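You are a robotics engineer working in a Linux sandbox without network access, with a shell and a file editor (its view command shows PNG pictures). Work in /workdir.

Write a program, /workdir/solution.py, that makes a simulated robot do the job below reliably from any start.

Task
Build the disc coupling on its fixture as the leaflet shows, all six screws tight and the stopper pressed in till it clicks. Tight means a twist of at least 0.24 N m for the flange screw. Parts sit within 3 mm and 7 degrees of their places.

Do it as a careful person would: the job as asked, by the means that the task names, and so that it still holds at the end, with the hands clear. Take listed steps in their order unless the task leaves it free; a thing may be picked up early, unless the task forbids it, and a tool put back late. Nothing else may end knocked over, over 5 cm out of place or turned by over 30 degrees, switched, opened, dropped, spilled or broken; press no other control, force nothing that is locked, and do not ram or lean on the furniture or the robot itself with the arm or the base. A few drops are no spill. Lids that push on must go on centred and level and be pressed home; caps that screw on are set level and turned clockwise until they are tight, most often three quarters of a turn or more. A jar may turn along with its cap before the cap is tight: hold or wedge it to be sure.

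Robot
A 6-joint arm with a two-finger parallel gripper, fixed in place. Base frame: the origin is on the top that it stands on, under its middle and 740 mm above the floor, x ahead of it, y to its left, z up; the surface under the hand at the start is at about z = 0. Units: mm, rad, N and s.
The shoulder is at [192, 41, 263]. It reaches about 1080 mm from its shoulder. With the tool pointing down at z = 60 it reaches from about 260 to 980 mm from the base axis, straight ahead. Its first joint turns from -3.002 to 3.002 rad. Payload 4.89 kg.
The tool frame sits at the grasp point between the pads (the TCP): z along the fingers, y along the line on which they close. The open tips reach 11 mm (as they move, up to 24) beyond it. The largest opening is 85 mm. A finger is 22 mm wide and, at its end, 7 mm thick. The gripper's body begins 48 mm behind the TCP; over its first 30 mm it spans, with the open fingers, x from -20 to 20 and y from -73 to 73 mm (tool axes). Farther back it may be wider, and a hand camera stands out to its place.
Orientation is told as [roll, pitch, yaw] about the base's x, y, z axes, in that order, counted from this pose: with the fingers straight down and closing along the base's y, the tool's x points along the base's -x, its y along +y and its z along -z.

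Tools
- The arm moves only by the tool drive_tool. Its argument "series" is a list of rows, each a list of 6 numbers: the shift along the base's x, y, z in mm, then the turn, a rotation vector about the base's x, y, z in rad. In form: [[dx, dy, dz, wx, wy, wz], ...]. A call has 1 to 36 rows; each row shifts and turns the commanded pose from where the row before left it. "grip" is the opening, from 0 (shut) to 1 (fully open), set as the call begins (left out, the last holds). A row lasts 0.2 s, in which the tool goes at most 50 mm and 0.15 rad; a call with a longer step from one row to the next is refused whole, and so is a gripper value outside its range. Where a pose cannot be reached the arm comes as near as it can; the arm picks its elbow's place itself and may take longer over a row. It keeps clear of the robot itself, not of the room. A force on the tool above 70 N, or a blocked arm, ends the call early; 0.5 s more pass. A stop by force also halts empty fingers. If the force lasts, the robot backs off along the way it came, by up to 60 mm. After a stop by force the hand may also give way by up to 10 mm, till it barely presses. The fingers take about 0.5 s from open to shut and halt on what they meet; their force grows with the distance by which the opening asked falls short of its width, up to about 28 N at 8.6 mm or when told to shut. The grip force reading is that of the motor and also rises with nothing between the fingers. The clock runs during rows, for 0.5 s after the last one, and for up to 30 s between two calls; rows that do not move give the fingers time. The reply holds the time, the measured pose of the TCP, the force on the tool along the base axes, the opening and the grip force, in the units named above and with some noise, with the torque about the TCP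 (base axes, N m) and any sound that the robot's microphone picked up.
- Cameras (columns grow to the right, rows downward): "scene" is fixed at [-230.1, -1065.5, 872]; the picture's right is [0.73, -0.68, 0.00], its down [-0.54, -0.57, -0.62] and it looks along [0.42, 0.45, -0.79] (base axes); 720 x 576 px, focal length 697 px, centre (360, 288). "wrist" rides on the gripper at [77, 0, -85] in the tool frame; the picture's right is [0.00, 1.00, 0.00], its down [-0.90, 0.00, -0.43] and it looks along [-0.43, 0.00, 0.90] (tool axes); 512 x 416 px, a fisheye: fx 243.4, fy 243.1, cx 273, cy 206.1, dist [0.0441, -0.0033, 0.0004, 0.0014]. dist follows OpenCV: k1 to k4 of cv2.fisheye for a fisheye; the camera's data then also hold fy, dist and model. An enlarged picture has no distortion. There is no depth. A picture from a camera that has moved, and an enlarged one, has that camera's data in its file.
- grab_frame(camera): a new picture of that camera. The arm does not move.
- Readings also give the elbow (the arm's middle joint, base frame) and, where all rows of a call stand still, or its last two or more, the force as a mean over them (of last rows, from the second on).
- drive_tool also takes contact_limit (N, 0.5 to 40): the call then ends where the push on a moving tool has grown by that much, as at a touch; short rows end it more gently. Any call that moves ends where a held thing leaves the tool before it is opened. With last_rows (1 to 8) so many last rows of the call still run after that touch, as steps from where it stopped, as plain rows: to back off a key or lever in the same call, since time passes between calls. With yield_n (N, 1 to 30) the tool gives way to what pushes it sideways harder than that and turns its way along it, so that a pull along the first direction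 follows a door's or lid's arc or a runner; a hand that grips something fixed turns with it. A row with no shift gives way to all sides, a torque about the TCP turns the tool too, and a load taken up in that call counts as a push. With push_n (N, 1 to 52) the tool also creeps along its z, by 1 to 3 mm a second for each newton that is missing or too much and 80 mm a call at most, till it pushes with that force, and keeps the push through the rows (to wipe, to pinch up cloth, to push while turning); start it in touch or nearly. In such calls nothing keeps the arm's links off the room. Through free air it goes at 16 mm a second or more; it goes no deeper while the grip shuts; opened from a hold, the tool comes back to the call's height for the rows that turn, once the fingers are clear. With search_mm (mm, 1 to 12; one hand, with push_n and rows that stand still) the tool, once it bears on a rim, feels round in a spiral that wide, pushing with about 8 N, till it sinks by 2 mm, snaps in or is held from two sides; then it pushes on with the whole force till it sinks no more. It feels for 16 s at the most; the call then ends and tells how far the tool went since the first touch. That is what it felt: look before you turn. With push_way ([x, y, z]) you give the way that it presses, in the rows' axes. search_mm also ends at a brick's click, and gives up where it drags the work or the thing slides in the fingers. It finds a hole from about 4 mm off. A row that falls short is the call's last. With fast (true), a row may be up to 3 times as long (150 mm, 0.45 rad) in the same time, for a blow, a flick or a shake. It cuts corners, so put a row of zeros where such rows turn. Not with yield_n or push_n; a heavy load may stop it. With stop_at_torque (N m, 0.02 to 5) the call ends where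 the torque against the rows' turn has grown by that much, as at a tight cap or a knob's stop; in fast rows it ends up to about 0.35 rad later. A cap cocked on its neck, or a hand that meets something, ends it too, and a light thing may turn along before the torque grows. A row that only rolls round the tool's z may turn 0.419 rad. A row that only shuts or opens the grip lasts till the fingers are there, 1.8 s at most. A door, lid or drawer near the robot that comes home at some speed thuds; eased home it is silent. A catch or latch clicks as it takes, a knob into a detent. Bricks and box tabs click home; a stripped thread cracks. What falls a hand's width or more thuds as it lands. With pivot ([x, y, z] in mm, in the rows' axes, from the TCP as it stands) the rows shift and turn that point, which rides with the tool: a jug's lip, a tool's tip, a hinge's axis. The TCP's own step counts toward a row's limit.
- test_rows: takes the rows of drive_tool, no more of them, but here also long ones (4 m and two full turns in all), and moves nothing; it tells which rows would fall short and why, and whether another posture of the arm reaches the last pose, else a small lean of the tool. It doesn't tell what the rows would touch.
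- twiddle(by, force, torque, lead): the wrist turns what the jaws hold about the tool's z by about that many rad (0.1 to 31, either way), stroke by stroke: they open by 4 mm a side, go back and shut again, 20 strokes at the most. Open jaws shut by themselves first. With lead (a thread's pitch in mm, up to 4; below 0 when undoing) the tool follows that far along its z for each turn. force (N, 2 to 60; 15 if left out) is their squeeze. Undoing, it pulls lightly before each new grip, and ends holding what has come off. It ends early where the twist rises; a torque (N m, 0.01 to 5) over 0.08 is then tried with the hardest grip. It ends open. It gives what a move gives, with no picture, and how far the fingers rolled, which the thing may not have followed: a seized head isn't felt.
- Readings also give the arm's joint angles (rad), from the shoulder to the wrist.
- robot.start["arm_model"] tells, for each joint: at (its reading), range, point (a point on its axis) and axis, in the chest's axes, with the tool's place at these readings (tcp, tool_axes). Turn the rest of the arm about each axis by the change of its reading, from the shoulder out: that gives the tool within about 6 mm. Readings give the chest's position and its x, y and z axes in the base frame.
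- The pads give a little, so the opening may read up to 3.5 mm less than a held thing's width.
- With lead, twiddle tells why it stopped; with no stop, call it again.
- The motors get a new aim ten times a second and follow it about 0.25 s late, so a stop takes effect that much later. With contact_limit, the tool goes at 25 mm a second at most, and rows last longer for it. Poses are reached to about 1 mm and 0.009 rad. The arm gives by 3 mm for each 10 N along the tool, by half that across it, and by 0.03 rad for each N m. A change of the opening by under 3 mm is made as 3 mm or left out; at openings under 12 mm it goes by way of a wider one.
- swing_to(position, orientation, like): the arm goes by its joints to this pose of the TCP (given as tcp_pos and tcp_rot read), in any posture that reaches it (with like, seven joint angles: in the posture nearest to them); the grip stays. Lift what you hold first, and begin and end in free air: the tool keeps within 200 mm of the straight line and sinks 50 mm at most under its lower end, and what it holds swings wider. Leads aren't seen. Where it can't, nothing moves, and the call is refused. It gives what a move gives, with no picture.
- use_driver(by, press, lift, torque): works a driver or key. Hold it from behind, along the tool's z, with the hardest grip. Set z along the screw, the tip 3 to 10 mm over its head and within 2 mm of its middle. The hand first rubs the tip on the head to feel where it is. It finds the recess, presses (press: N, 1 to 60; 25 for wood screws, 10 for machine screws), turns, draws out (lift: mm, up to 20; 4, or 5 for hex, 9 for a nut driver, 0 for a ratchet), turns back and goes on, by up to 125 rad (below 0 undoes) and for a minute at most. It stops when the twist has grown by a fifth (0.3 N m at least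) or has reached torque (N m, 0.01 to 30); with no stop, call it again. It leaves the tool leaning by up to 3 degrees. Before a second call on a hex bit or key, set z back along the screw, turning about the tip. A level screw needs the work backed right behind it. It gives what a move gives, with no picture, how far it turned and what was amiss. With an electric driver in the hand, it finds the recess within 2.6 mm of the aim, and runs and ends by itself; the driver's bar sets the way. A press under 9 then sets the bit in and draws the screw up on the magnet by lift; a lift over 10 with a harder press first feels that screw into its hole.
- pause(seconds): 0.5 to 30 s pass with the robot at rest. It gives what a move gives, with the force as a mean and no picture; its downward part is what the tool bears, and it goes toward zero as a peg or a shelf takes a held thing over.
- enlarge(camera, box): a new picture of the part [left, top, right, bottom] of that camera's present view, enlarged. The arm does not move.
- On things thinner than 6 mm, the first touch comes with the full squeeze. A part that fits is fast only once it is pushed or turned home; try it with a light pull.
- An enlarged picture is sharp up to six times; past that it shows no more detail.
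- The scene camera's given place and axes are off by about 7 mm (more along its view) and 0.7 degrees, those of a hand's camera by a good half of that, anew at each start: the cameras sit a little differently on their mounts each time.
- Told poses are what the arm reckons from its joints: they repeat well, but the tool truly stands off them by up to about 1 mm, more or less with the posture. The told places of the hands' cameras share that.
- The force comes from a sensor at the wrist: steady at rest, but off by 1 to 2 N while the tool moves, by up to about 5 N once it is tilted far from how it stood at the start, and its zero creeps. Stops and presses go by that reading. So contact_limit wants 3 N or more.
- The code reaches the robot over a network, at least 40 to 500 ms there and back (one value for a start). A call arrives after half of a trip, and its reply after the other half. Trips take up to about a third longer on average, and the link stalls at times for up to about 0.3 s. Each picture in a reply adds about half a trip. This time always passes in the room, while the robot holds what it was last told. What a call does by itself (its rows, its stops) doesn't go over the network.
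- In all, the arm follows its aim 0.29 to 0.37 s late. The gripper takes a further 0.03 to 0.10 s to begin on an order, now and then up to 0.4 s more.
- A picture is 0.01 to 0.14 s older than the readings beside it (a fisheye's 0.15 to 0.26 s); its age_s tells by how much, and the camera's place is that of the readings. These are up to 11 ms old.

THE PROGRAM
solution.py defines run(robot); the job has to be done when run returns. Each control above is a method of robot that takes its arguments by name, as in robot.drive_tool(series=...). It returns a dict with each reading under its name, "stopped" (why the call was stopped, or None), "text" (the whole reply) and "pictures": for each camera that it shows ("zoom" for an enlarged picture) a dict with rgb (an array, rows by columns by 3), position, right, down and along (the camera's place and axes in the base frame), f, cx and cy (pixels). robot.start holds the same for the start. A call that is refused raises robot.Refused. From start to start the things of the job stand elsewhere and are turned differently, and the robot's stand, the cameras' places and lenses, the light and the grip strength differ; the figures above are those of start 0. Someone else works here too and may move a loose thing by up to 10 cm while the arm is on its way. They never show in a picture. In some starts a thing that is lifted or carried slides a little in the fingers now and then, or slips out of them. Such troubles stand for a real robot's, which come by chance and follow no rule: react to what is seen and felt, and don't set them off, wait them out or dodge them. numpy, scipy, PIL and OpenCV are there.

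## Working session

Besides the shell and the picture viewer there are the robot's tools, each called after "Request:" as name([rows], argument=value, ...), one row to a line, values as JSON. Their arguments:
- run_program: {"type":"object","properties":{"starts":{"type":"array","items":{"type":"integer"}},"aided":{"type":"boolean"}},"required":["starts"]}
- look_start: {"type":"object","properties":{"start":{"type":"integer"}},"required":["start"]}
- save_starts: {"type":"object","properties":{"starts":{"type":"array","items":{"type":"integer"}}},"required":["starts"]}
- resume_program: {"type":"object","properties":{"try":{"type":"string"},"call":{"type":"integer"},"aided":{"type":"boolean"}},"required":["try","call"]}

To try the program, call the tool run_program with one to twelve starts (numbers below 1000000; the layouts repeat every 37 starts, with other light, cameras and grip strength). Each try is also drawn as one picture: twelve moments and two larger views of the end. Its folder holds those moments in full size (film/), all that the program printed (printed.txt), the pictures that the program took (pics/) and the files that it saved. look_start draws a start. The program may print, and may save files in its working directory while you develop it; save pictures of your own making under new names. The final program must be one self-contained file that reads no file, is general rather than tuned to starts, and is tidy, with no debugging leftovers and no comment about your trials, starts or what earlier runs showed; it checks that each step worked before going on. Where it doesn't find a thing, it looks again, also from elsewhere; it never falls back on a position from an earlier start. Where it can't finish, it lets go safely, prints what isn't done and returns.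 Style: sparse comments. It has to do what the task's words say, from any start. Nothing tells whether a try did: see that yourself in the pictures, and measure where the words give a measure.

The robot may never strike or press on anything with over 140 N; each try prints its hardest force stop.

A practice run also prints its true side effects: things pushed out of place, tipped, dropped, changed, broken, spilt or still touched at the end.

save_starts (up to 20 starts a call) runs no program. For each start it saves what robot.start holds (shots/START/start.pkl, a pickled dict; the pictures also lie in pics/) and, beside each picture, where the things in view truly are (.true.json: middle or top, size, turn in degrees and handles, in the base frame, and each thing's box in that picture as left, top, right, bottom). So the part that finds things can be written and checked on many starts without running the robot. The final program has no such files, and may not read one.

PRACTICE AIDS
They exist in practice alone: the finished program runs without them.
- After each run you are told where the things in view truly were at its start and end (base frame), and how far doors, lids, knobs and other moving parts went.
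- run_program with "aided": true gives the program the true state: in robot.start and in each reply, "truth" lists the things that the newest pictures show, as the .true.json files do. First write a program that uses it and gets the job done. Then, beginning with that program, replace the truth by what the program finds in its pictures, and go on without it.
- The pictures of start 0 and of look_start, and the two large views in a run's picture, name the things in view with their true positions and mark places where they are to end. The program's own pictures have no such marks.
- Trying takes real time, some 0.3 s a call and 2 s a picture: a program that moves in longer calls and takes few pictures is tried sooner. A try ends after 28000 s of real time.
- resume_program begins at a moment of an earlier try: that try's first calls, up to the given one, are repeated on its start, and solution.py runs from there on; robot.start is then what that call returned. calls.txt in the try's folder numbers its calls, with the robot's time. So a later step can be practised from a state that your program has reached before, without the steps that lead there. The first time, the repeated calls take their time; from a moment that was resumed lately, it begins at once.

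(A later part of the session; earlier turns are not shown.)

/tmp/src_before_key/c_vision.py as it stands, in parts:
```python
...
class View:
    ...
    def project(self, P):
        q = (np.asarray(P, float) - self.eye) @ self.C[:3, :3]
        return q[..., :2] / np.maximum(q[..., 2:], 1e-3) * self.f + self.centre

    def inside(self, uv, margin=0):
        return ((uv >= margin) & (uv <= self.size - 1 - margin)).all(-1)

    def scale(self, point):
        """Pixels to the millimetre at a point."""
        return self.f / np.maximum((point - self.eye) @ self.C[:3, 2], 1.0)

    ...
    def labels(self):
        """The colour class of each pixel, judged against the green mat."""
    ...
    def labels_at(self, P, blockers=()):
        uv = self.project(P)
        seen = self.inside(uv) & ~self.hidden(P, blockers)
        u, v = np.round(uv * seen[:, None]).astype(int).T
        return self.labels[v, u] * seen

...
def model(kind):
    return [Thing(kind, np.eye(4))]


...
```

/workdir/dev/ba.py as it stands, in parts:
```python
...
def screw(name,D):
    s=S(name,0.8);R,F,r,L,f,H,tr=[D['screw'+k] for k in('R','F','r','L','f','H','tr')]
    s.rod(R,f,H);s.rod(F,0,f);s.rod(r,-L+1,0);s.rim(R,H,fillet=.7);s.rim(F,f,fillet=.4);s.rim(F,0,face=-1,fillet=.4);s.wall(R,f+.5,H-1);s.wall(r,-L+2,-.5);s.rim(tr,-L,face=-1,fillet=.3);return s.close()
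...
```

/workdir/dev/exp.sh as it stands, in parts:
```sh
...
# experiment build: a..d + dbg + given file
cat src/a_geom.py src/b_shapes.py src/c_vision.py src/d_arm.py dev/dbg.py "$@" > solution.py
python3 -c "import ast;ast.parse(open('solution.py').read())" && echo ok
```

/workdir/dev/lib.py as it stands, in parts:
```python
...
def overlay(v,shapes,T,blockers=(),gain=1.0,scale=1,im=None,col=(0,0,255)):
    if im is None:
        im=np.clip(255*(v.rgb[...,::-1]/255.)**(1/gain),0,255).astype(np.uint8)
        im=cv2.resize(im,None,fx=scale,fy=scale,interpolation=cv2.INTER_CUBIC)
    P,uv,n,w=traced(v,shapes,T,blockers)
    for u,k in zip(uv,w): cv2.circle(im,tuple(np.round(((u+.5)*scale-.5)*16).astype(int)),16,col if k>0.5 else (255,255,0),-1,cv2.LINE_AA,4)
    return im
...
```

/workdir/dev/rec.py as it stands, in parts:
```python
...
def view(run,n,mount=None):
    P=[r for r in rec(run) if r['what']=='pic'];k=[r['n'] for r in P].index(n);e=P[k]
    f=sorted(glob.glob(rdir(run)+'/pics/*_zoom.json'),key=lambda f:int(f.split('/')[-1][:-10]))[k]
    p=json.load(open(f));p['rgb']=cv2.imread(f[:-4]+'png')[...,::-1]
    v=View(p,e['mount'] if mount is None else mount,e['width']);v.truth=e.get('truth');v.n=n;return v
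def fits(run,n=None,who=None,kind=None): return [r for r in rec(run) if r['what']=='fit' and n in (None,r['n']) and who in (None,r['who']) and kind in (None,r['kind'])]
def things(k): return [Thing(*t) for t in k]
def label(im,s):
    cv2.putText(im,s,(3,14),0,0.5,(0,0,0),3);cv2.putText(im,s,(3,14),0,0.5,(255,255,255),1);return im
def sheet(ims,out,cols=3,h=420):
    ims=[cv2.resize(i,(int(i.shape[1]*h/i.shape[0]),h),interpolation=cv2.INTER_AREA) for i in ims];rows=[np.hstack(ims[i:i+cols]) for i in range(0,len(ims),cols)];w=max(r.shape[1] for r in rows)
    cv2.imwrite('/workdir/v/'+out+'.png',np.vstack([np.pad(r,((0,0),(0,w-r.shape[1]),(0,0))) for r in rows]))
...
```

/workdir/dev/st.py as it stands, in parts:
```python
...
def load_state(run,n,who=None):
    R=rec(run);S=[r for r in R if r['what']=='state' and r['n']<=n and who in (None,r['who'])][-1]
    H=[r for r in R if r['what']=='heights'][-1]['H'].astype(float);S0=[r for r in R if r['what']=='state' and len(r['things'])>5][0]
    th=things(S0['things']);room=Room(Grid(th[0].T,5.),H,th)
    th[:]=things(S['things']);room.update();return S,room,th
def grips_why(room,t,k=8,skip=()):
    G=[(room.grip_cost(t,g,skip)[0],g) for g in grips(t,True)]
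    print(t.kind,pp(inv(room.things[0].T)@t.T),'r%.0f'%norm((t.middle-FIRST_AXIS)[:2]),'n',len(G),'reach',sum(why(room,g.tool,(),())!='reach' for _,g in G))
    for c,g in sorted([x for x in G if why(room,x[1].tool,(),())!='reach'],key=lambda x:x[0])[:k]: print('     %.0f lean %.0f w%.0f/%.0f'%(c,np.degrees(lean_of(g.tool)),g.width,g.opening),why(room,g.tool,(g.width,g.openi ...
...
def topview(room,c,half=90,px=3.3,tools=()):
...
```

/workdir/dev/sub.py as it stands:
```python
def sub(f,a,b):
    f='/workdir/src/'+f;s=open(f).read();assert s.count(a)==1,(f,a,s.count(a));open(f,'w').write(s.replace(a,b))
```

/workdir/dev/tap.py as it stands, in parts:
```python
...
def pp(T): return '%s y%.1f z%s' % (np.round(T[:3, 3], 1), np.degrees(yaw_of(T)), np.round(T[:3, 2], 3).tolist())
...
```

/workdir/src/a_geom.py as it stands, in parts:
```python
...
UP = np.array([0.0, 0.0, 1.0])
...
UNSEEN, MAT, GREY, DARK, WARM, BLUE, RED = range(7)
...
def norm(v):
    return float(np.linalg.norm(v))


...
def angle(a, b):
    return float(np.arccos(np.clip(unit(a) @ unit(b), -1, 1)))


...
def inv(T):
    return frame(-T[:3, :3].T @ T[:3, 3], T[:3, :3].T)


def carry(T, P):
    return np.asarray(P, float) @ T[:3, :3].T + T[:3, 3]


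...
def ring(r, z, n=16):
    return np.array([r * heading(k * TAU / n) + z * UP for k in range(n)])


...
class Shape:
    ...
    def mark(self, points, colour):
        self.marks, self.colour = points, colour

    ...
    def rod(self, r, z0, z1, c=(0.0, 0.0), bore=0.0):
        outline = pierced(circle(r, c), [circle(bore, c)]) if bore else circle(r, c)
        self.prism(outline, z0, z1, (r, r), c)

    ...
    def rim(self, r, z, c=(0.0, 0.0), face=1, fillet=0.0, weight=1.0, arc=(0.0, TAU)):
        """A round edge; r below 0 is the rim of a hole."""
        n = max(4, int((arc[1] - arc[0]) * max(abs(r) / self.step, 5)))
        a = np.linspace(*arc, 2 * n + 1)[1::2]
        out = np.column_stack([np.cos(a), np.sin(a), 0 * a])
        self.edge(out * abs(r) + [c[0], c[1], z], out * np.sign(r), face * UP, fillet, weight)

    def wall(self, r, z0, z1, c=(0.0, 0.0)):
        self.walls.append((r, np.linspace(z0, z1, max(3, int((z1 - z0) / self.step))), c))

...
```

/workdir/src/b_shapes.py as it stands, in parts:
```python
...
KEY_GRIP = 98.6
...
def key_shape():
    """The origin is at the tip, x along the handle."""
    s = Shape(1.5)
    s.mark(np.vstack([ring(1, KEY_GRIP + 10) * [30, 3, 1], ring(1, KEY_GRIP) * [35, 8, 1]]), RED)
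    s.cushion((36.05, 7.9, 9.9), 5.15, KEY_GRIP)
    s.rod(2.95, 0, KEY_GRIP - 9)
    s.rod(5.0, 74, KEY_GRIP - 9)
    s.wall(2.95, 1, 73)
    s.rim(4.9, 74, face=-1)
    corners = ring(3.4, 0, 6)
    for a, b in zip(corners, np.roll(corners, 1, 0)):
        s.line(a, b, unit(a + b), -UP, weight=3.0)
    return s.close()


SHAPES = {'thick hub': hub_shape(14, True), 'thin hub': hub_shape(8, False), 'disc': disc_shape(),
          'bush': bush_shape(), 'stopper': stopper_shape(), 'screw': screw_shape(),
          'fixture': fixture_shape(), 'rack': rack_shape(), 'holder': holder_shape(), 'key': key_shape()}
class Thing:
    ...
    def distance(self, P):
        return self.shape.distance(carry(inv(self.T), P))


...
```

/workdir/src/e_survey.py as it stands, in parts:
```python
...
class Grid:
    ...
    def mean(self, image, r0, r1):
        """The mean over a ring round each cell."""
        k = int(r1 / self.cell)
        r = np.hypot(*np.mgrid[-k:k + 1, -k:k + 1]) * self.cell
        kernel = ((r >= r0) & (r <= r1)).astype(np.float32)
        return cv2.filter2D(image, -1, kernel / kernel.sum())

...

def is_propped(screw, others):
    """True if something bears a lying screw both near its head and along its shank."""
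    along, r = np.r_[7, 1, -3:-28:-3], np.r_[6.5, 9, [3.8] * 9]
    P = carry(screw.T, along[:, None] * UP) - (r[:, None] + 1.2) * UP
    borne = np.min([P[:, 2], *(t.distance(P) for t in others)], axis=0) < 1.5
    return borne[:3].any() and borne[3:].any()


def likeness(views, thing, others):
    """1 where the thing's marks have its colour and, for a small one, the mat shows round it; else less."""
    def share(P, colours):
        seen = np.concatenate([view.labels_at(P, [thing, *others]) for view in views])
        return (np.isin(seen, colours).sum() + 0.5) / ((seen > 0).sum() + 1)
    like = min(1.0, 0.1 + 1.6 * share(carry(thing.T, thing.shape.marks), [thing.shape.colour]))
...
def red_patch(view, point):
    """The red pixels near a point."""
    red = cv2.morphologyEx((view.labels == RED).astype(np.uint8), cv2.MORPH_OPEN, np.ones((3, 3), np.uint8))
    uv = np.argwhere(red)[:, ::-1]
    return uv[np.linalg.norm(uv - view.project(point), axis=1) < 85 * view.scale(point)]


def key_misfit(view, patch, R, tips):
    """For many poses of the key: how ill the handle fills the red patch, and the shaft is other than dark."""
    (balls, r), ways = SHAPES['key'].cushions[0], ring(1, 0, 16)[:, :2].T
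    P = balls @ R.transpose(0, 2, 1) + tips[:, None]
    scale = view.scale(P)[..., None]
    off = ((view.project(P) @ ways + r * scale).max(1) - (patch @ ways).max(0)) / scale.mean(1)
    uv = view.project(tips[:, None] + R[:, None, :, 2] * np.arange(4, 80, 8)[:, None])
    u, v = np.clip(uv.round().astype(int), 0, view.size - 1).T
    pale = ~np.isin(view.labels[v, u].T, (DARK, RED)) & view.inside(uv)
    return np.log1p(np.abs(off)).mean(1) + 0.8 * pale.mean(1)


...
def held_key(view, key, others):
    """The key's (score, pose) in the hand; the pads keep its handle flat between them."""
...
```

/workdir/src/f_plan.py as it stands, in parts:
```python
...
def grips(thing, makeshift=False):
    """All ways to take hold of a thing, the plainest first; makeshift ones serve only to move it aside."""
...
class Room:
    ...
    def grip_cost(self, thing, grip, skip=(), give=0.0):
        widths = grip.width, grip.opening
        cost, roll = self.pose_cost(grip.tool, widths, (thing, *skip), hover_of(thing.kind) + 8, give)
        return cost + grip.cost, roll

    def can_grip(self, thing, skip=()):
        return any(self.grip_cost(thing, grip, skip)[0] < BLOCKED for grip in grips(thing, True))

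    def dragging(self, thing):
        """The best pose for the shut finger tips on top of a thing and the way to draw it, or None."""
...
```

```bash
cd /workdir/dev; cat > t45.py <<'E'
from st import *
ims=[]
for run,kind in (('24:83','screw'),('24:37','bush')):
    S,room,th=load_state(run,9999,'fetch');built=[th[i] for i in S['built']]
    for t in th:
        if t.kind==kind and t not in built:
            grips_why(room,t,8);print('can',room.can_grip(t),'drag',room.dragging(t) is not None)
            g=min(grips(t,True),key=lambda g:room.grip_cost(t,g)[0]);ims.append(label(topview(room,t.middle,120,2.2,tools=[(g.tool,g.opening)]),run))
sheet(ims,'o',3,500)
E
python3 t45.py; python3 sm.py 24:83 | grep -A1 "!!" | head -8 | cut -c1-330;  python3 sm.py 24:37 | tail -3 | cut -c1-330
```

```text
screw [-33.76 -62.35   8.66] yaw62.2 z[0.456 0.865 0.21 ] r581 n 546 reach 522
     122 lean 32 w8/17 {'fixture0': '-0.7@[  4. -15.  24.]'}
     125 lean 26 w8/17 {'fixture0': '-1.0@[  4. -12.  24.]'}
     125 lean 32 w8/17 {'fixture0': '-0.7@[-4. 15. 24.]'}
     127 lean 26 w8/17 {'fixture0': '-1.0@[-4. 12. 24.]'}
     141 lean 19 w8/17 {'fixture0': '-2.3@[ 7. -8. 24.]'}
     142 lean 32 w8/17 {'fixture0': '-2.5@[ -0. -12.  24.]'}
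     143 lean 19 w8/17 {'fixture0': '-2.3@[-7.  8. 24.]'}
     146 lean 32 w8/17 {'fixture0': '-2.5@[ 0. 12. 24.]'}
can False drag False
bush [-211.7   325.8     0.17] yaw179.9 z[ 0. -0.  1.] r1059 n 720 reach 16
     136 lean 49 w19/34 {'key2': '-1.1@[  -0.    0. -145.]'}
     142 lean 49 w19/25 {'key2': '-1.1@[  -0.    0. -145.]'}
     363 lean 49 w19/34 {'table': '-2.0@[100. -16. -78.]', 'leaflet20': '-13.0@[ 20.  56. -64.]'}
     369 lean 49 w19/25 {'table': '-2.0@[100. -16. -78.]', 'leaflet20': '-12.0@[ 20.  53. -63.]'}
     528 lean 49 w19/34 {'table': '-2.0@[100. -16. -78.]', 'rack1': '-15.6@[100.  16. -94.]', 'key2': '-1.1@[   0.   -0. -145.]'}
     530 lean 58 w19/34 {'rack1': '-8.9@[ -93.  -36. -242.]', 'key2': '-7.6@[   0.    0. -145.]', 'holder3': '-3.0@[   0.    0. -105.]', 'leaflet20': '-2.0@[-20. -56. -32.]'}
     532 lean 49 w19/34 {'table': '-2.0@[100. -16. -78.]', 'rack1': '-15.6@[100. -16. -94.]', 'leaflet20': '-5.3@[ 20.  56. -43.]'}
     534 lean 49 w19/25 {'table': '-2.0@[100. -16. -78.]', 'rack1': '-15.6@[100.  16. -94.]', 'key2': '-1.1@[   0.   -0. -145.]'}
can False drag False
#190 screw: lean45 f77 !!#196 the screw slipped from the fingers LOOK_ABOUT#196 lean32 f77 c82 c80 r86 L-0.1 r67 r87 r76 
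#221 screw: lean26 f56 c73 c65 c65 c67 c38 r89 L0.1 r55 r87 r78 
--
#513 bush: lean10 f81 c85 !!#521 the bush slipped from the fingers LOOK_ABOUT#521 lean10 f85 c86 c86 r88 L0.4 r86 r74 
#545 bush: lean10 f82 c82 c72 r82 L0.2 r81 r76 
--
#662 screw: SET_ASIDE#662 !!#662 the hand cannot get at the screw LOOK_ABOUT#662 SET_ASIDE#669 !!#669 the hand cannot get at the screw LOOK_ABOUT#669 SET_ASIDE#676 !!#676 the hand cannot get at the screw LOOK_ABOUT#676 SET_ASIDE#683 !!#683 the hand cannot get at the screw LOOK_ABOUT#683 SET_ASIDE#690 !!#690 the hand cannot get a
#443 bush: lean10 f85 c83 c81 r87 L0.5 r83 r89 
#460 bush: lean29 f02 !!#462 the bush is not where it was LOOK_ABOUT#462 
#469 putting the key away: t812 SET_ASIDE#487 !!#487 the hand cannot get at the bush LOOK_ABOUT#487 SET_ASIDE#494 !!#494 the hand cannot get at the bush LOOK_ABOUT#494 SET_ASIDE#501 !!#501 the hand cannot get at the bush LOOK_ABOUT#501 SET_ASIDE#508 !!#508 the hand cannot get at the bush LOOK_ABOUT#508 SET_ASIDE#515 !!#515 the h
```

View /workdir/v/o.png

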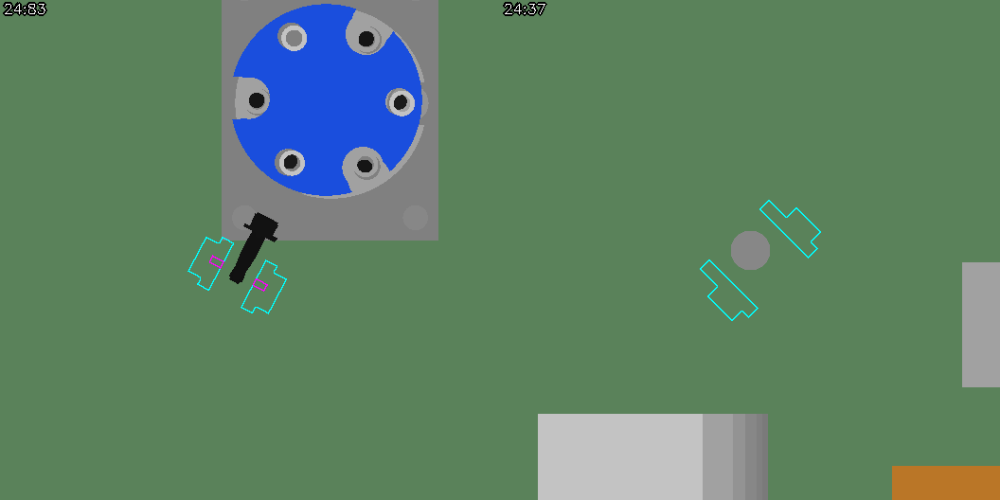

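```bash
cd /workdir/dev; for r in 024_start83 024_start94; do grep -nE "slipped" -B7 ../runs/$r/log.txt | grep -E "^[0-9]+-#[0-9]+ t|slipped" | cut -c1-330 | grep -v "< "; grep -E "slipped" -A40 ../runs/$r/log.txt | grep found; grep "found fixture" ../runs/$r/log.txt; done; grep -l slipped ../runs/021*/log.txt
```

```text
375-#191 t331 fit>fetch>take>go [series=11 grip=0.38] [297.1, -477.3, 64.2] j6 -0.09 F[-0.02, 1.5, 1.06] T[-0.22, -0.03, 0.04] w32.5 g0 cpu1.3 dt3.0 
378-#193 t333 fit_screws>fit>fetch>take [series=3] [296.3, -476.9, 47.1] j6 -0.10 F[0.2, 1.23, 0.43] T[-0.18, 0.01, 0.05] w32.5 g0 cpu0.3 dt1.1 
379-#194 t336 fit_screws>fit>fetch>take [series=6 contact_limit=5] [296.6, -476.5, 26.4] j6 -0.10 F[0.1, 1.2, 0.7] T[-0.23, -0.01, 0.06] w32.5 g0 cpu0.0 dt1.5 
380-#195 t337 fit>fetch>take>grip [series=3 grip=0.00] [296.6, -476.5, 26.4] j6 -0.10 F[0.23, 1.36, 0.72] T[-0.24, -0.01, 0.05] w17.6 g33 cpu0.0 dt1.5 
381-#196 t339 fit>fetch>take>rise [series=5] [296.5, -476.9, 71.9] j6 -0.10 F[-0.4, 1.3, 0.5] T[-0.22, -0.04, -0.01] w0.0 g26 cpu0.0 dt1.7 stopped in row 5: the held thing left the tool; the commanded pose is now the measured one
1034-#521 t980 fit_bushes>fit>insert>go [series=8] [195.8, -608.6, 90.1] j6 1.51 F[0.6, 0.5, 0.3] T[-0.1, 0.07, 0.0] w0.0 g27 cpu0.2 dt1.8 stopped in row 4: the held thing left the tool; the commanded pose is now the measured one
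    found screw 0.79 [ 294.3 -538.     8.6] y-117.8 z[-0.456, -0.865, 0.209] err[ 0.7 -1.6 -4.4] tilt101
    found bush 0.92 [ 189.2 -616.3   -0. ] y-0.0 z[-0.0, 0.0, 1.0] err[ 0.2 -0.3 -0. ] tilt0
    found fixture 0.97 [ 261.7 -600.5   -0.1] y-179.8 z[-0.0, -0.0, 1.0] 
981-#488 t834 fit>fetch>take>go [series=8 grip=0.71] [348.0, -444.8, 77.3] j6 -0.73 F[1.0, 2.17, 0.84] T[-0.16, 0.08, -0.01] w60.1 g0 cpu0.4 dt1.8 
984-#490 t836 fit>fetch>take [series=3] [347.2, -444.9, 56.0] j6 -0.73 F[0.96, 1.45, 0.89] T[-0.23, 0.06, 0.02] w60.1 g0 cpu0.2 dt0.9 
985-#491 t838 fit>fetch>take [series=5 contact_limit=5] [347.2, -444.8, 38.8] j6 -0.73 F[0.8, 1.5, 0.6] T[-0.21, 0.12, 0.02] w60.1 g0 cpu0.0 dt1.1 
986-#492 t839 fit>fetch>take>grip [series=3 grip=0.00] [347.2, -444.8, 38.9] j6 -0.73 F[0.69, 1.82, 1.23] T[-0.3, 0.0, 0.03] w34.8 g25 cpu0.0 dt1.8 
987-#493 t841 fit>fetch>take>rise [series=5] [347.1, -444.9, 84.1] j6 -0.73 F[0.8, 1.6, 0.3] T[-0.21, 0.09, -0.02] w0.0 g18 cpu0.0 dt1.5 stopped in row 5: the held thing left the tool; the commanded pose is now the measured one
1094-#542 t922 fetch>set_aside>take>rise [series=5] [39.9, -891.4, 73.2] j6 -0.85 F[1.5, 1.3, 0.9] T[-0.19, 0.19, -0.03] w17.7 g26 cpu0.0 dt1.5 
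1097-#543 t926 fetch>set_aside>set_down>go [series=11] [22.4, -601.5, 66.7] j6 -0.81 F[0.73, 1.3, 0.32] T[-0.19, 0.08, 0.0] w17.7 g26 cpu0.0 dt2.1 
1099-#544 t927 fetch>set_aside>set_down>lower [series=4] [22.1, -602.0, 40.3] j6 -0.80 F[0.92, 1.76, 5.2] T[-0.23, 0.2, -0.02] w0.0 g16 cpu0.0 dt1.1 
1100-#545 t928 fetch>set_aside>set_down>lower [series=7 contact_limit=4] [22.1, -602.1, 40.5] j6 -0.80 F[1.1, 1.8, 2.9] T[-0.25, 0.15, -0.01] w0.0 g16 cpu0.0 dt0.8 stopped in row 3: the force on the tool changed by as much as was asked; the commanded pose now lies on the row's line, as far along as the tool got
1162-#571 t995 fetch>set_aside>take>go [series=7 grip=0.38] [-43.0, -697.1, 65.7] j6 -1.39 F[0.05, 1.35, 0.73] T[-0.16, 0.15, -0.02] w31.7 g0 cpu36.6 dt16.6 
1165-#573 t997 fit>fetch>set_aside>take [series=3] [-37.8, -700.3, 47.4] j6 -1.36 F[1.13, 1.34, 0.58] T[-0.18, 0.1, 0.01] w31.7 g0 cpu0.2 dt1.0 
1166-#574 t999 fit>fetch>set_aside>take [series=5 contact_limit=5] [-37.9, -700.7, 27.7] j6 -1.36 F[2.0, 2.5, 0.9] T[-0.35, 0.26, 0.03] w31.7 g0 cpu0.0 dt1.1 
1167-#575 t1000 fetch>set_aside>take>grip [series=3 grip=0.00] [-37.9, -700.7, 27.7] j6 -1.35 F[1.63, 1.8, 0.94] T[-0.26, 0.2, 0.02] w17.7 g26 cpu0.0 dt1.3 
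1168-#576 t1002 fetch>set_aside>take>rise [series=5] [-37.5, -700.1, 74.2] j6 -1.35 F[1.4, 1.6, 0.9] T[-0.22, 0.18, -0.01] w0.0 g22 cpu0.0 dt1.5 stopped in row 5: the held thing left the tool; the commanded pose is now the measured one
    found thin hub 0.96 [ 348.5 -444.4   -0.1] y14.2 z[0.0, -0.0, 1.0] err[ 1.5  1.6 -0.1] tilt0
    found screw 0.90 [  23.9 -602.8    8.6] y-61.2 z[0.472, -0.857, 0.209] err[ 0.3  0.4 -0.4] tilt78
    found screw 0.92 [ -18.3 -676.2    8.6] y137.1 z[-0.716, 0.666, 0.209] err[ 0.6  1.4 -0.4] tilt77
    found fixture 0.96 [ 210.4 -649.2   -0.1] y-180.0 z[0.0, 0.0, 1.0] 
../runs/021_start7/log.txt
```

```bash
cd /workdir/dev; python3 - <<'E'
from sub import sub
sub('e_survey.py','''    """The red pixels near a point."""
    red = cv2.morphologyEx((view.labels == RED).astype(np.uint8), cv2.MORPH_OPEN, np.ones((3, 3), np.uint8))
    uv = np.argwhere(red)[:, ::-1]
    return uv[np.linalg.norm(uv - view.project(point), axis=1) < 85 * view.scale(point)]
''','''    """The pixels of the large red patches near a point."""
    red = cv2.morphologyEx((view.labels == RED).astype(np.uint8), cv2.MORPH_OPEN, np.ones((3, 3), np.uint8))
    uv = np.argwhere(red)[:, ::-1]
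    uv = uv[np.linalg.norm(uv - view.project(point), axis=1) < 85 * view.scale(point)]
    patch = ndimage.label(red)[0][uv[:, 1], uv[:, 0]]
    sizes = np.bincount(patch, minlength=1)
    return uv[sizes[patch] > 0.1 * sizes.max()]
''')
sub('e_survey.py','''    """For many poses of the key: how ill the handle fills the red patch, and the shaft is other than dark."""
    (balls, r), ways = SHAPES['key'].cushions[0], ring(1, 0, 16)[:, :2].T
    P = balls @ R.transpose(0, 2, 1) + tips[:, None]
''','''    """For many poses of the key: how ill the handle fills the red patch, and the shaft the dark streak."""
    (balls, r), ways = SHAPES['key'].cushions[0], ring(1, 0, 16)[:, :2].T
    P = np.vstack([balls, UP * 78]) @ R.transpose(0, 2, 1) + tips[:, None]
''')
sub('e_survey.py','''    uv = view.project(tips[:, None] + R[:, None, :, 2] * np.arange(4, 80, 8)[:, None])
    u, v = np.clip(uv.round().astype(int), 0, view.size - 1).T
    pale = ~np.isin(view.labels[v, u].T, (DARK, RED)) & view.inside(uv)
    return np.log1p(np.abs(off)).mean(1) + 0.8 * pale.mean(1)
''','''    shaft = np.array([-16, -11, -7, 0, 3, 7, 12, 20, 30, 40, 50, 60, 70])
    uv = view.project(tips[:, None] + R[:, None, :, 2] * shaft[:, None])
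    u, v = np.clip(uv.round().astype(int), 0, view.size - 1).T
    wrong = (np.isin(view.labels[v, u].T, (DARK, RED)) != (shaft >= 0)) & view.inside(uv)
    return np.log1p(np.abs(off)).mean(1) + wrong.mean(1)
''')
E
cat > t46.py <<'E'
from rec import *
for run in sys.argv[1:]:
    out=[]
    for f in fits(run,who='check_hold',kind='key'):
        v=view(run,f['n']);h0=inv(v.tool)@f['T0']
        if angle(h0[:3,2],-UP)<0.15 and f['score']>0.7 and f['n']%4: continue
        sc,T=held_key(v,Thing('key',f['T0']),things(f['others']));d=(inv(v.tool)@T-inv(v.tool)@f['T'])[:3,3];d0=(inv(v.tool)@T-h0)[:3,3]
        out.append('#%d L%.0f %.0f>%.0f d%.1f p%.1f'%(f['n'],np.degrees(np.arctan2(-h0[0,2],-h0[2,2])),100*f['score'],100*sc,norm(d),norm(d0)))
    print(run,' | '.join(out[:26]),flush=True)
E
export OMP_NUM_THREADS=1; python3 t46.py 24:44 24:83 24:37 21:0 21:7 21:13 > /tmp/a.txt & python3 t46.py 24:64 24:94 24:50 21:23 21:27 21:29; wait; cat /tmp/a.txt
```

```text
24:64 #210 L45 80>80 d0.0 p1.4 | #212 L45 78>78 d0.0 p0.2 | #268 L-1 95>95 d0.0 p0.2 | #324 L-1 95>95 d0.0 p0.1 | #356 L-1 93>93 d0.0 p0.3 | #600 L-0 95>95 d0.0 p0.1 | #672 L-1 93>93 d0.0 p0.1 | #732 L-1 96>96 d0.0 p0.1 | #752 L-1 96>96 d0.0 p0.3 | #768 L45 82>82 d0.0 p1.4 | #770 L45 80>80 d0.0 p0.3
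24:94 #221 L19 95>95 d0.0 p2.2 | #223 L19 96>96 d0.0 p0.4 | #240 L-0 96>96 d0.0 p0.5 | #324 L0 90>90 d0.0 p3.4 | #368 L0 87>93 d0.2 p4.8 | #428 L-1 95>95 d0.0 p0.2 | #624 L-0 96>96 d0.0 p1.7 | #708 L-1 95>95 d0.0 p0.2 | #752 L-2 94>94 d0.0 p0.3 | #833 L19 97>96 d0.1 p2.4 | #835 L19 96>96 d0.0 p0.4
24:50 #224 L0 93>93 d0.6 p1.6 | #320 L-1 85>85 d0.0 p0.1 | #364 L-1 93>93 d0.0 p0.2 | #396 L-1 95>95 d0.0 p0.3 | #584 L-0 93>93 d0.0 p0.3 | #644 L-1 94>94 d0.0 p0.3 | #688 L-1 92>92 d0.0 p0.1 | #732 L-2 91>91 d0.0 p0.1
21:23 #224 L-0 94>93 d0.1 p0.4 | #308 L-1 91>92 d0.6 p0.4 | #328 L-1 92>93 d0.4 p0.5 | #384 L-2 91>93 d0.1 p0.7 | #580 L-1 94>94 d0.1 p0.5 | #612 L-1 88>90 d0.1 p0.4 | #684 L-2 81>92 d3.0 p5.0
21:27 #227 L-52 83>90 d17.1 p16.4 | #229 L-52 85>89 d16.1 p16.3 | #252 L0 94>94 d0.1 p0.9 | #308 L-0 86>91 d0.2 p0.3 | #380 L-0 94>94 d0.2 p0.7 | #680 L-0 94>94 d0.3 p0.6 | #712 L-1 93>93 d0.5 p0.3 | #784 L-1 94>94 d0.2 p0.7 | #828 L-1 94>94 d0.2 p0.3 | #846 L-46 78>74 d0.8 p0.5 | #849 L-45 77>76 d0.4 p0.5 | #858 L-46 69>75 d39.0 p1.6 | #860 L-69 71>69 d5.0 p1.2 | #885 L-67 67>70 d7.3 p2.4 | #910 L-71 72>73 d3.7 p3.7 | #935 L-71 69>78 d4.5 p4.5 | #959 L-71 74>75 d7.0 p3.5 | #961 L-74 74>87 d4.2 p4.1 | #986 L-74 84>87 d14.2 p4.1 | #988 L-81 88>88 d3.7 p3.5 | #989 L-81 86>88 d2.8 p3.6
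21:29 #233 L13 97>98 d0.1 p1.2 | #235 L13 97>97 d0.1 p0.7 | #252 L-0 97>96 d0.1 p0.5 | #336 L-1 97>97 d0.1 p0.5 | #368 L-1 96>96 d0.2 p0.2 | #588 L0 94>93 d0.1 p0.5 | #660 L-1 97>97 d0.2 p0.3 | #732 L-1 95>96 d0.2 p0.4 | #781 L13 96>96 d0.1 p1.5 | #783 L12 98>98 d0.0 p0.2
24:44 #341 L39 13>13 d0.0 p0.9 | #343 L39 40>13 d9.8 p1.0 | #368 L42 22>22 d0.0 p1.4 | #370 L42 53>46 d0.6 p15.9 | #371 L34 59>59 d0.0 p0.0 | #373 L34 63>62 d0.1 p1.1 | #416 L-1 96>96 d0.0 p0.2 | #448 L-1 92>92 d0.0 p0.3 | #532 L-1 96>96 d0.0 p0.1 | #564 L0 96>96 d0.0 p2.9 | #696 L39 32>13 d8.1 p1.3 | #698 L39 18>18 d0.0 p1.3 | #699 L39 12>12 d0.0 p1.9 | #701 L39 19>19 d0.0 p0.9 | #702 L39 12>12 d0.0 p1.2 | #704 L39 19>19 d0.0 p0.5 | #705 L39 12>12 d0.0 p3.9 | #707 L39 12>12 d0.0 p3.8 | #708 L39 12>12 d0.0 p3.3 | #710 L39 12>12 d0.0 p3.8 | #711 L39 12>12 d0.0 p3.7 | #713 L39 12>12 d0.0 p4.1 | #714 L39 12>12 d0.0 p3.5 | #716 L39 12>12 d0.0 p3.4 | #717 L39 12>12 d0.0 p3.8 | #719 L39 12>12 d0.0 p3.9
24:83 #247 L19 97>97 d0.0 p0.9 | #249 L19 96>96 d0.0 p0.3 | #292 L-1 94>94 d0.0 p0.4 | #336 L-1 86>86 d0.0 p0.1 | #428 L0 93>93 d0.0 p0.8 | #488 L-1 95>95 d0.0 p0.5 | #623 L19 94>94 d0.1 p2.0 | #625 L18 96>96 d0.0 p0.4
24:37 #221 L26 94>94 d0.0 p1.4 | #223 L26 91>91 d0.0 p0.2 | #256 L-0 94>94 d0.0 p0.3 | #340 L-1 95>95 d0.0 p0.1 | #372 L-1 94>94 d0.0 p0.2 | #416 L-1 92>92 d0.0 p0.2 | #477 L26 92>92 d0.0 p2.1 | #479 L26 93>93 d0.0 p0.3
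21:0 #235 L26 95>93 d0.1 p1.8 | #237 L26 93>93 d0.1 p0.8 | #280 L-1 94>94 d0.2 p0.4 | #324 L-1 93>93 d0.2 p0.6 | #396 L-1 93>93 d0.2 p5.1 | #416 L-0 93>93 d0.1 p0.9
21:7 #273 L-32 79>92 d1.0 p0.9 | #275 L-33 93>91 d1.3 p1.4 | #300 L-32 93>93 d1.4 p4.3 | #344 L-0 96>96 d0.1 p0.6 | #388 L-0 95>95 d0.1 p0.8 | #472 L-5 87>96 d4.2 p8.0 | #540 L0 87>94 d3.5 p0.9
21:13 #248 L-0 91>91 d0.6 p0.8 | #344 L-1 93>93 d0.1 p0.8 | #376 L-1 90>91 d0.1 p0.7 | #660 L-1 93>93 d0.1 p0.3 | #732 L-1 87>95 d0.1 p0.8 | #752 L-1 89>90 d0.2 p1.0
```

```bash
cd /workdir/dev; cat > t47.py <<'E'
from rec import *
ims=[]
for run,n in (('24:44',341),('24:44',368),('24:44',696),('24:64',210)):
    f=fits(run,n,who='check_hold')[-1];v=view(run,n);im=overlay(v,model('key'),f['T0'],[],gain=1.3,scale=2,col=(0,255,0))
    u=(2*v.project(carry(f['T0'],UP*90))).astype(int);ims.append(label(np.pad(im,((600,600),(600,600),(0,0)))[u[1]+80:u[1]+880,u[0]+440:u[0]+760].copy(),'%d'%n));print(pp(inv(v.tool)@f['T0']),carry(inv(f['T0']),v.eye))
sheet(ims,'o',4,800)
E
python3 t47.py; python3 lg.py 24:44 333 345 | cut -c1-170
```

```text
[61.56  0.   72.38] yaw-180.0 z[-0.627 -0.    -0.779] [-112.458   -0.713  112.65 ]
[68.57  0.   66.81] yaw-180.0 z[-0.669  0.    -0.743] [-109.585   -0.713  106.804]
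[61.95  0.   72.63] yaw180.0 z[-0.628  0.    -0.779] [-112.389   -0.713  113.021]
[70.62 -0.   65.09] yaw-0.0 z[-0.712  0.    -0.702] [115.088   3.378 103.458]
(refit) screw 0.86 [-0.27 0.27 0.03] [-0.007 -0.007 0] err[-0.4 -0.7 0.3] tilt0
< confirm True
< persist <screw [703.8 -357.9 51.9] y-135.3>
> persist  tightening a screw 24
> stroke <screw [646.6 -372.8 51.7] y-15.3> <disc [678.9 -382.5 35.7] y104.7> [17.5 30.31 12]
> move_key False
> take <key [910.4 -574.3 5.4] y-23.9 z[0.004 -0.003 1]> <grip lean39 w16/34 c14>
#334 t649 go[18 grip=0.40] [913.2 -575.8 155.4] j6 -0.29 F[3 0 1.1] Tz-0.03 w33.6
(fit_part) holder 0.77 [0.34 0.17 -0.04] [0 0 0.004]
key_fit 0.94 [910.8 -574.2 5.1] y-23.9 z[0.004 -0.001 1]
#337 t651 take[3] [913.6 -575.9 142.2] j6 -0.29 F[2 0 0.9] Tz-0.08 w33.6
#338 t654 take[10 cl=5] [913.4 -575.7 99.9] j6 -0.29 F[2 1 1.6] Tz-0.11 w33.6
#339 t656 grip[3 grip=0.00] [913.4 -575.6 100.1] j6 -0.29 F[2 0 1.8] Tz-0.05 w15.7
#340 t658 rise[6] [913.8 -575.7 163.3] j6 -0.29 F[2 0 0.4] Tz-0.03 w15.7
< take None hold [61.6 0 72.4] y-179.8 z[-0.627 0.002 -0.779]
> check_hold
key_fit 0.13
< check_hold False hold [61.6 0 72.4] y-179.8 z[-0.627 0.002 -0.779]
> insert <rack [860.6 -419.3 0.2] y45.1 z[-0.001 0 1]> [843.6 -436.3 5] y-30.0 18.30 4.00
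#342 t661 go[8] [852.4 -441.5 128.1] j6 -0.13 F[2 0 0.5] Tz-0.1 w15.7
> check_hold
key_fit 0.40
< check_hold True hold [68.6 0 66.8] y179.9 z[-0.669 -0.001 -0.743]
(fit_part) rack 0.95 [0.34 0.17 0.16] [0 0 0.001]
#345 t663 insert[2] [849.7 -439.4 127.9] j6 -0.12 F[2 0 0.6] Tz-0.12 w15.7
> lower [844 -436.1 5.2] y-30.0 18.30
```

View /workdir/v/o.png

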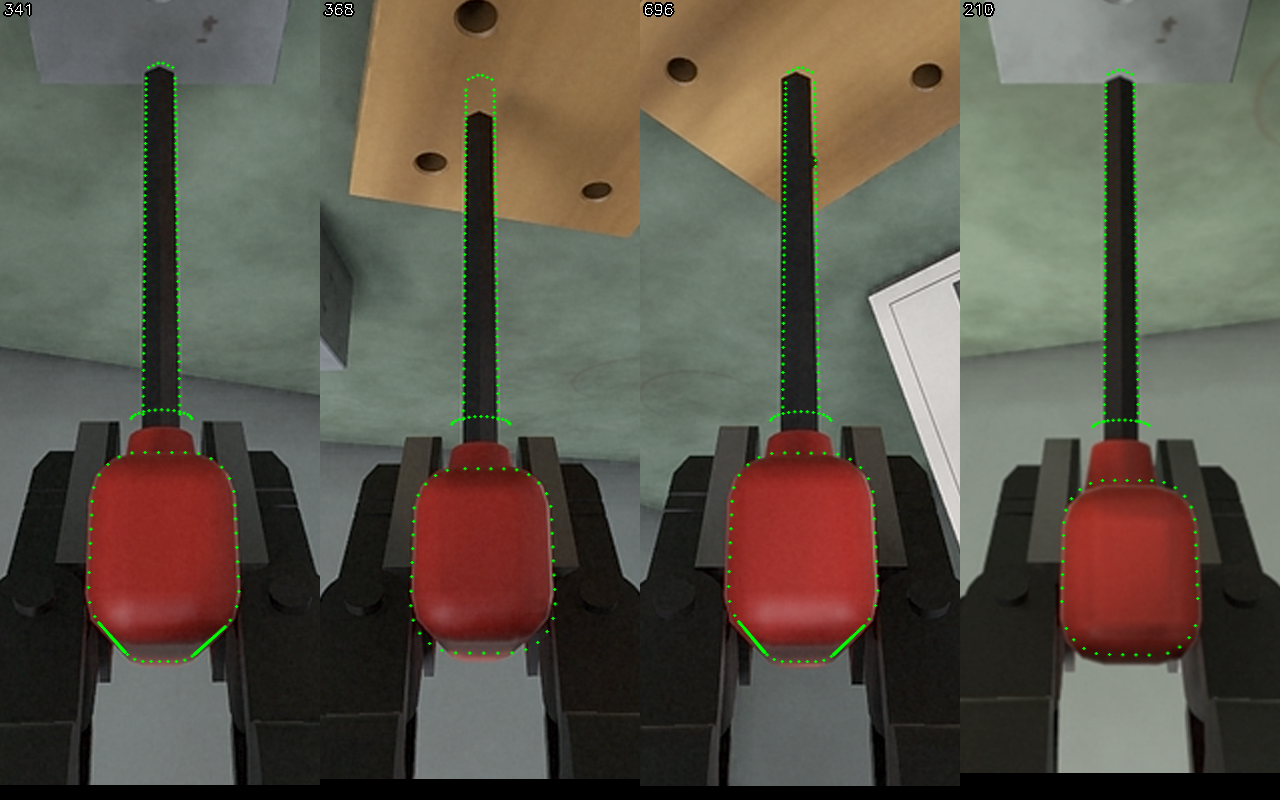

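```bash
cd /workdir/dev; python3 - <<'E'
from sub import sub
sub('b_shapes.py','''    s.mark(np.vstack([ring(1, KEY_GRIP + 10) * [30, 3, 1], ring(1, KEY_GRIP) * [35, 8, 1]]), RED)
''','''    s.mark(ring(1, KEY_GRIP) * [33, 3, 1], RED)
''')
sub('b_shapes.py','''    s.rod(5.0, 74, KEY_GRIP - 9)
    s.wall(2.95, 1, 73)
    s.rim(4.9, 74, face=-1)
''','''    s.rod(5.0, 76.5, KEY_GRIP - 9)
    s.wall(2.95, 1, 75)
    s.rim(4.5, 76.5, face=-1, weight=0.5)
''')
sub('e_survey.py','UP * 78]','UP * 81]')
sub('e_survey.py','''    def share(P, colours):
        seen = np.concatenate([view.labels_at(P, [thing, *others]) for view in views])
''','''    def share(P, colours):
        seen = np.concatenate([view.labels_at(P, [thing] * (thing.kind != 'key') + others) for view in views])
''')
sub('e_survey.py','''def is_propped(screw, others):
    """True if something bears a lying screw both near its head and along its shank."""
    along, r = np.r_[7, 1, -3:-28:-3], np.r_[6.5, 9, [3.8] * 9]
    P = carry(screw.T, along[:, None] * UP) - (r[:, None] + 1.2) * UP
    borne = np.min([P[:, 2], *(t.distance(P) for t in others)], axis=0) < 1.5
    return borne[:3].any() and borne[3:].any()
''','''def is_propped(screw, others):
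    """True if something bears a lying screw both near its head and along its shank, and nothing passes through it."""
    along, r = np.r_[7, 1, -3:-28:-3], np.r_[6.5, 9, [3.8] * 9]
    axis = carry(screw.T, along[:, None] * UP)
    under, inside = (np.min([P[:, 2], *(t.distance(P) for t in others)], axis=0)
                     for P in (axis - (r[:, None] + 1.2) * UP, axis))
    return (under[:3] < 1.5).any() and (under[3:] < 1.5).any() and (inside > 0.5 * r - 2).all()
''')
E
grep -n "likeness(\|fitted(\|key_fit(" ../src/*.py | cut -c1-170
export OMP_NUM_THREADS=1; python3 t46.py 24:44 24:83 21:7  > /tmp/a.txt & python3 t46.py 24:64 24:94 21:27 ; wait; cat /tmp/a.txt
```

```text
../src/e_survey.py:91:def likeness(views, thing, others):
../src/e_survey.py:121:def fitted(views, kind, poses, reach, others, loose, keep=3):
../src/e_survey.py:126:        fits.append((score * likeness(views, Thing(kind, T), others), Thing(kind, T)))
../src/e_survey.py:136:        score, thing = fitted(views, kind, poses, 6 + 0.35 * SIGNS[kind][2][1], others, loose)
../src/e_survey.py:176:                keep(*fitted(chosen, kind, [frame(hole + UP * 10)], 3, beside(hole, known), [2, 2, 2, .05, .05, 1e-3]))
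../src/e_survey.py:212:def key_fit(views, T, along, spread, others, axes=np.eye(3)):
../src/e_survey.py:228:        fits.append((score * likeness(views, key, others), key))
../src/e_survey.py:237:    fits = [key_fit(views, frame(point - UP * KEY_GRIP), KEY_GRIP, [3, 3, 30, 1, 1, 1], others, swing(UP, -ray))]
../src/e_survey.py:240:        fits.append(key_fit(views, T, KEY_GRIP, [2, 2, 6, 0.15, 0.15, 0.15], others))
../src/e_survey.py:267:    score, key = key_fit([view], view.tool @ hold, KEY_GRIP, spread, others, view.tool[:3, :3])
../src/g_bench.py:170:                if fitted(chosen, thing.kind, [thing.T], 3, self.others(thing), [2, 2, 0.3, 0.01, 0.01, 0.05])[0] < 0.5:
../src/g_bench.py:217:        return key_fit(views, T, along, spread, self.others(key))
../src/g_bench.py:226:        score, fit = fitted([view], thing.kind, poses, 7, self.others(thing), loose)
24:64 #210 L45 80>98 d0.8 p1.6 | #212 L45 78>95 d0.0 p0.2 | #268 L-1 95>95 d0.0 p0.2 | #324 L-1 95>92 d0.0 p0.1 | #356 L-1 93>93 d0.0 p0.3 | #600 L-0 95>95 d0.0 p0.1 | #672 L-1 93>93 d0.0 p0.1 | #732 L-1 96>96 d0.0 p0.1 | #752 L-1 96>96 d0.0 p0.3 | #768 L45 82>96 d0.0 p1.4 | #770 L45 80>95 d0.0 p0.3
24:94 #221 L19 95>95 d0.0 p2.2 | #223 L19 96>96 d0.0 p0.4 | #240 L-0 96>96 d0.0 p0.5 | #324 L0 90>90 d0.0 p3.4 | #368 L0 87>92 d0.2 p4.8 | #428 L-1 95>95 d0.0 p0.2 | #624 L-0 96>96 d0.0 p1.7 | #708 L-1 95>95 d0.0 p0.2 | #752 L-2 94>94 d0.0 p0.3 | #833 L19 97>96 d0.1 p2.4 | #835 L19 96>96 d0.0 p0.4
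21:27 #227 L-52 83>90 d17.1 p16.4 | #229 L-52 85>89 d16.1 p16.3 | #252 L0 94>94 d0.1 p0.9 | #308 L-0 86>91 d0.2 p0.3 | #380 L-0 94>94 d0.2 p0.7 | #680 L-0 94>93 d0.3 p0.6 | #712 L-1 93>93 d0.5 p0.3 | #784 L-1 94>94 d0.2 p0.7 | #828 L-1 94>94 d0.2 p0.3 | #846 L-46 78>74 d0.8 p0.5 | #849 L-45 77>76 d0.4 p0.5 | #858 L-46 69>75 d39.0 p1.6 | #860 L-69 71>69 d5.0 p1.2 | #885 L-67 67>70 d7.3 p2.4 | #910 L-71 72>73 d3.7 p3.7 | #935 L-71 69>78 d4.5 p4.5 | #959 L-71 74>75 d7.0 p3.5 | #961 L-74 74>87 d4.2 p4.1 | #986 L-74 84>87 d14.2 p4.1 | #988 L-81 88>88 d3.7 p3.5 | #989 L-81 86>88 d2.8 p3.6
24:44 #341 L39 13>93 d0.0 p0.9 | #343 L39 40>93 d9.8 p1.0 | #368 L42 22>95 d8.6 p9.8 | #370 L42 53>92 d0.4 p15.8 | #371 L34 59>88 d0.0 p0.1 | #373 L34 63>86 d1.2 p0.1 | #416 L-1 96>96 d0.0 p0.2 | #448 L-1 92>92 d0.0 p0.3 | #532 L-1 96>96 d0.0 p0.1 | #564 L0 96>96 d0.0 p2.9 | #696 L39 32>92 d8.1 p1.3 | #698 L39 18>95 d9.3 p8.1 | #699 L39 12>95 d6.3 p8.1 | #701 L39 19>95 d9.0 p8.2 | #702 L39 12>97 d6.8 p8.0 | #704 L39 19>96 d8.3 p8.0 | #705 L39 12>96 d4.2 p8.1 | #707 L39 12>96 d4.2 p8.1 | #708 L39 12>96 d4.8 p8.1 | #710 L39 12>96 d4.2 p8.0 | #711 L39 12>96 d4.4 p8.0 | #713 L39 12>96 d4.0 p8.1 | #714 L39 12>96 d4.6 p8.1 | #716 L39 12>97 d4.8 p8.1 | #717 L39 12>96 d4.2 p8.1 | #719 L39 12>96 d4.2 p8.1
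24:83 #247 L19 97>97 d0.0 p0.9 | #249 L19 96>96 d0.0 p0.3 | #292 L-1 94>94 d0.0 p0.4 | #336 L-1 86>86 d0.0 p0.1 | #428 L0 93>93 d0.0 p0.8 | #488 L-1 95>95 d0.0 p0.5 | #623 L19 94>94 d0.1 p2.0 | #625 L18 96>96 d0.0 p0.4
21:7 #273 L-32 79>92 d1.0 p0.9 | #275 L-33 93>91 d1.3 p1.4 | #300 L-32 93>93 d1.4 p4.3 | #344 L-0 96>96 d0.1 p0.6 | #388 L-0 95>95 d0.1 p0.8 | #472 L-5 87>96 d4.2 p8.1 | #540 L0 87>94 d3.5 p0.9
```

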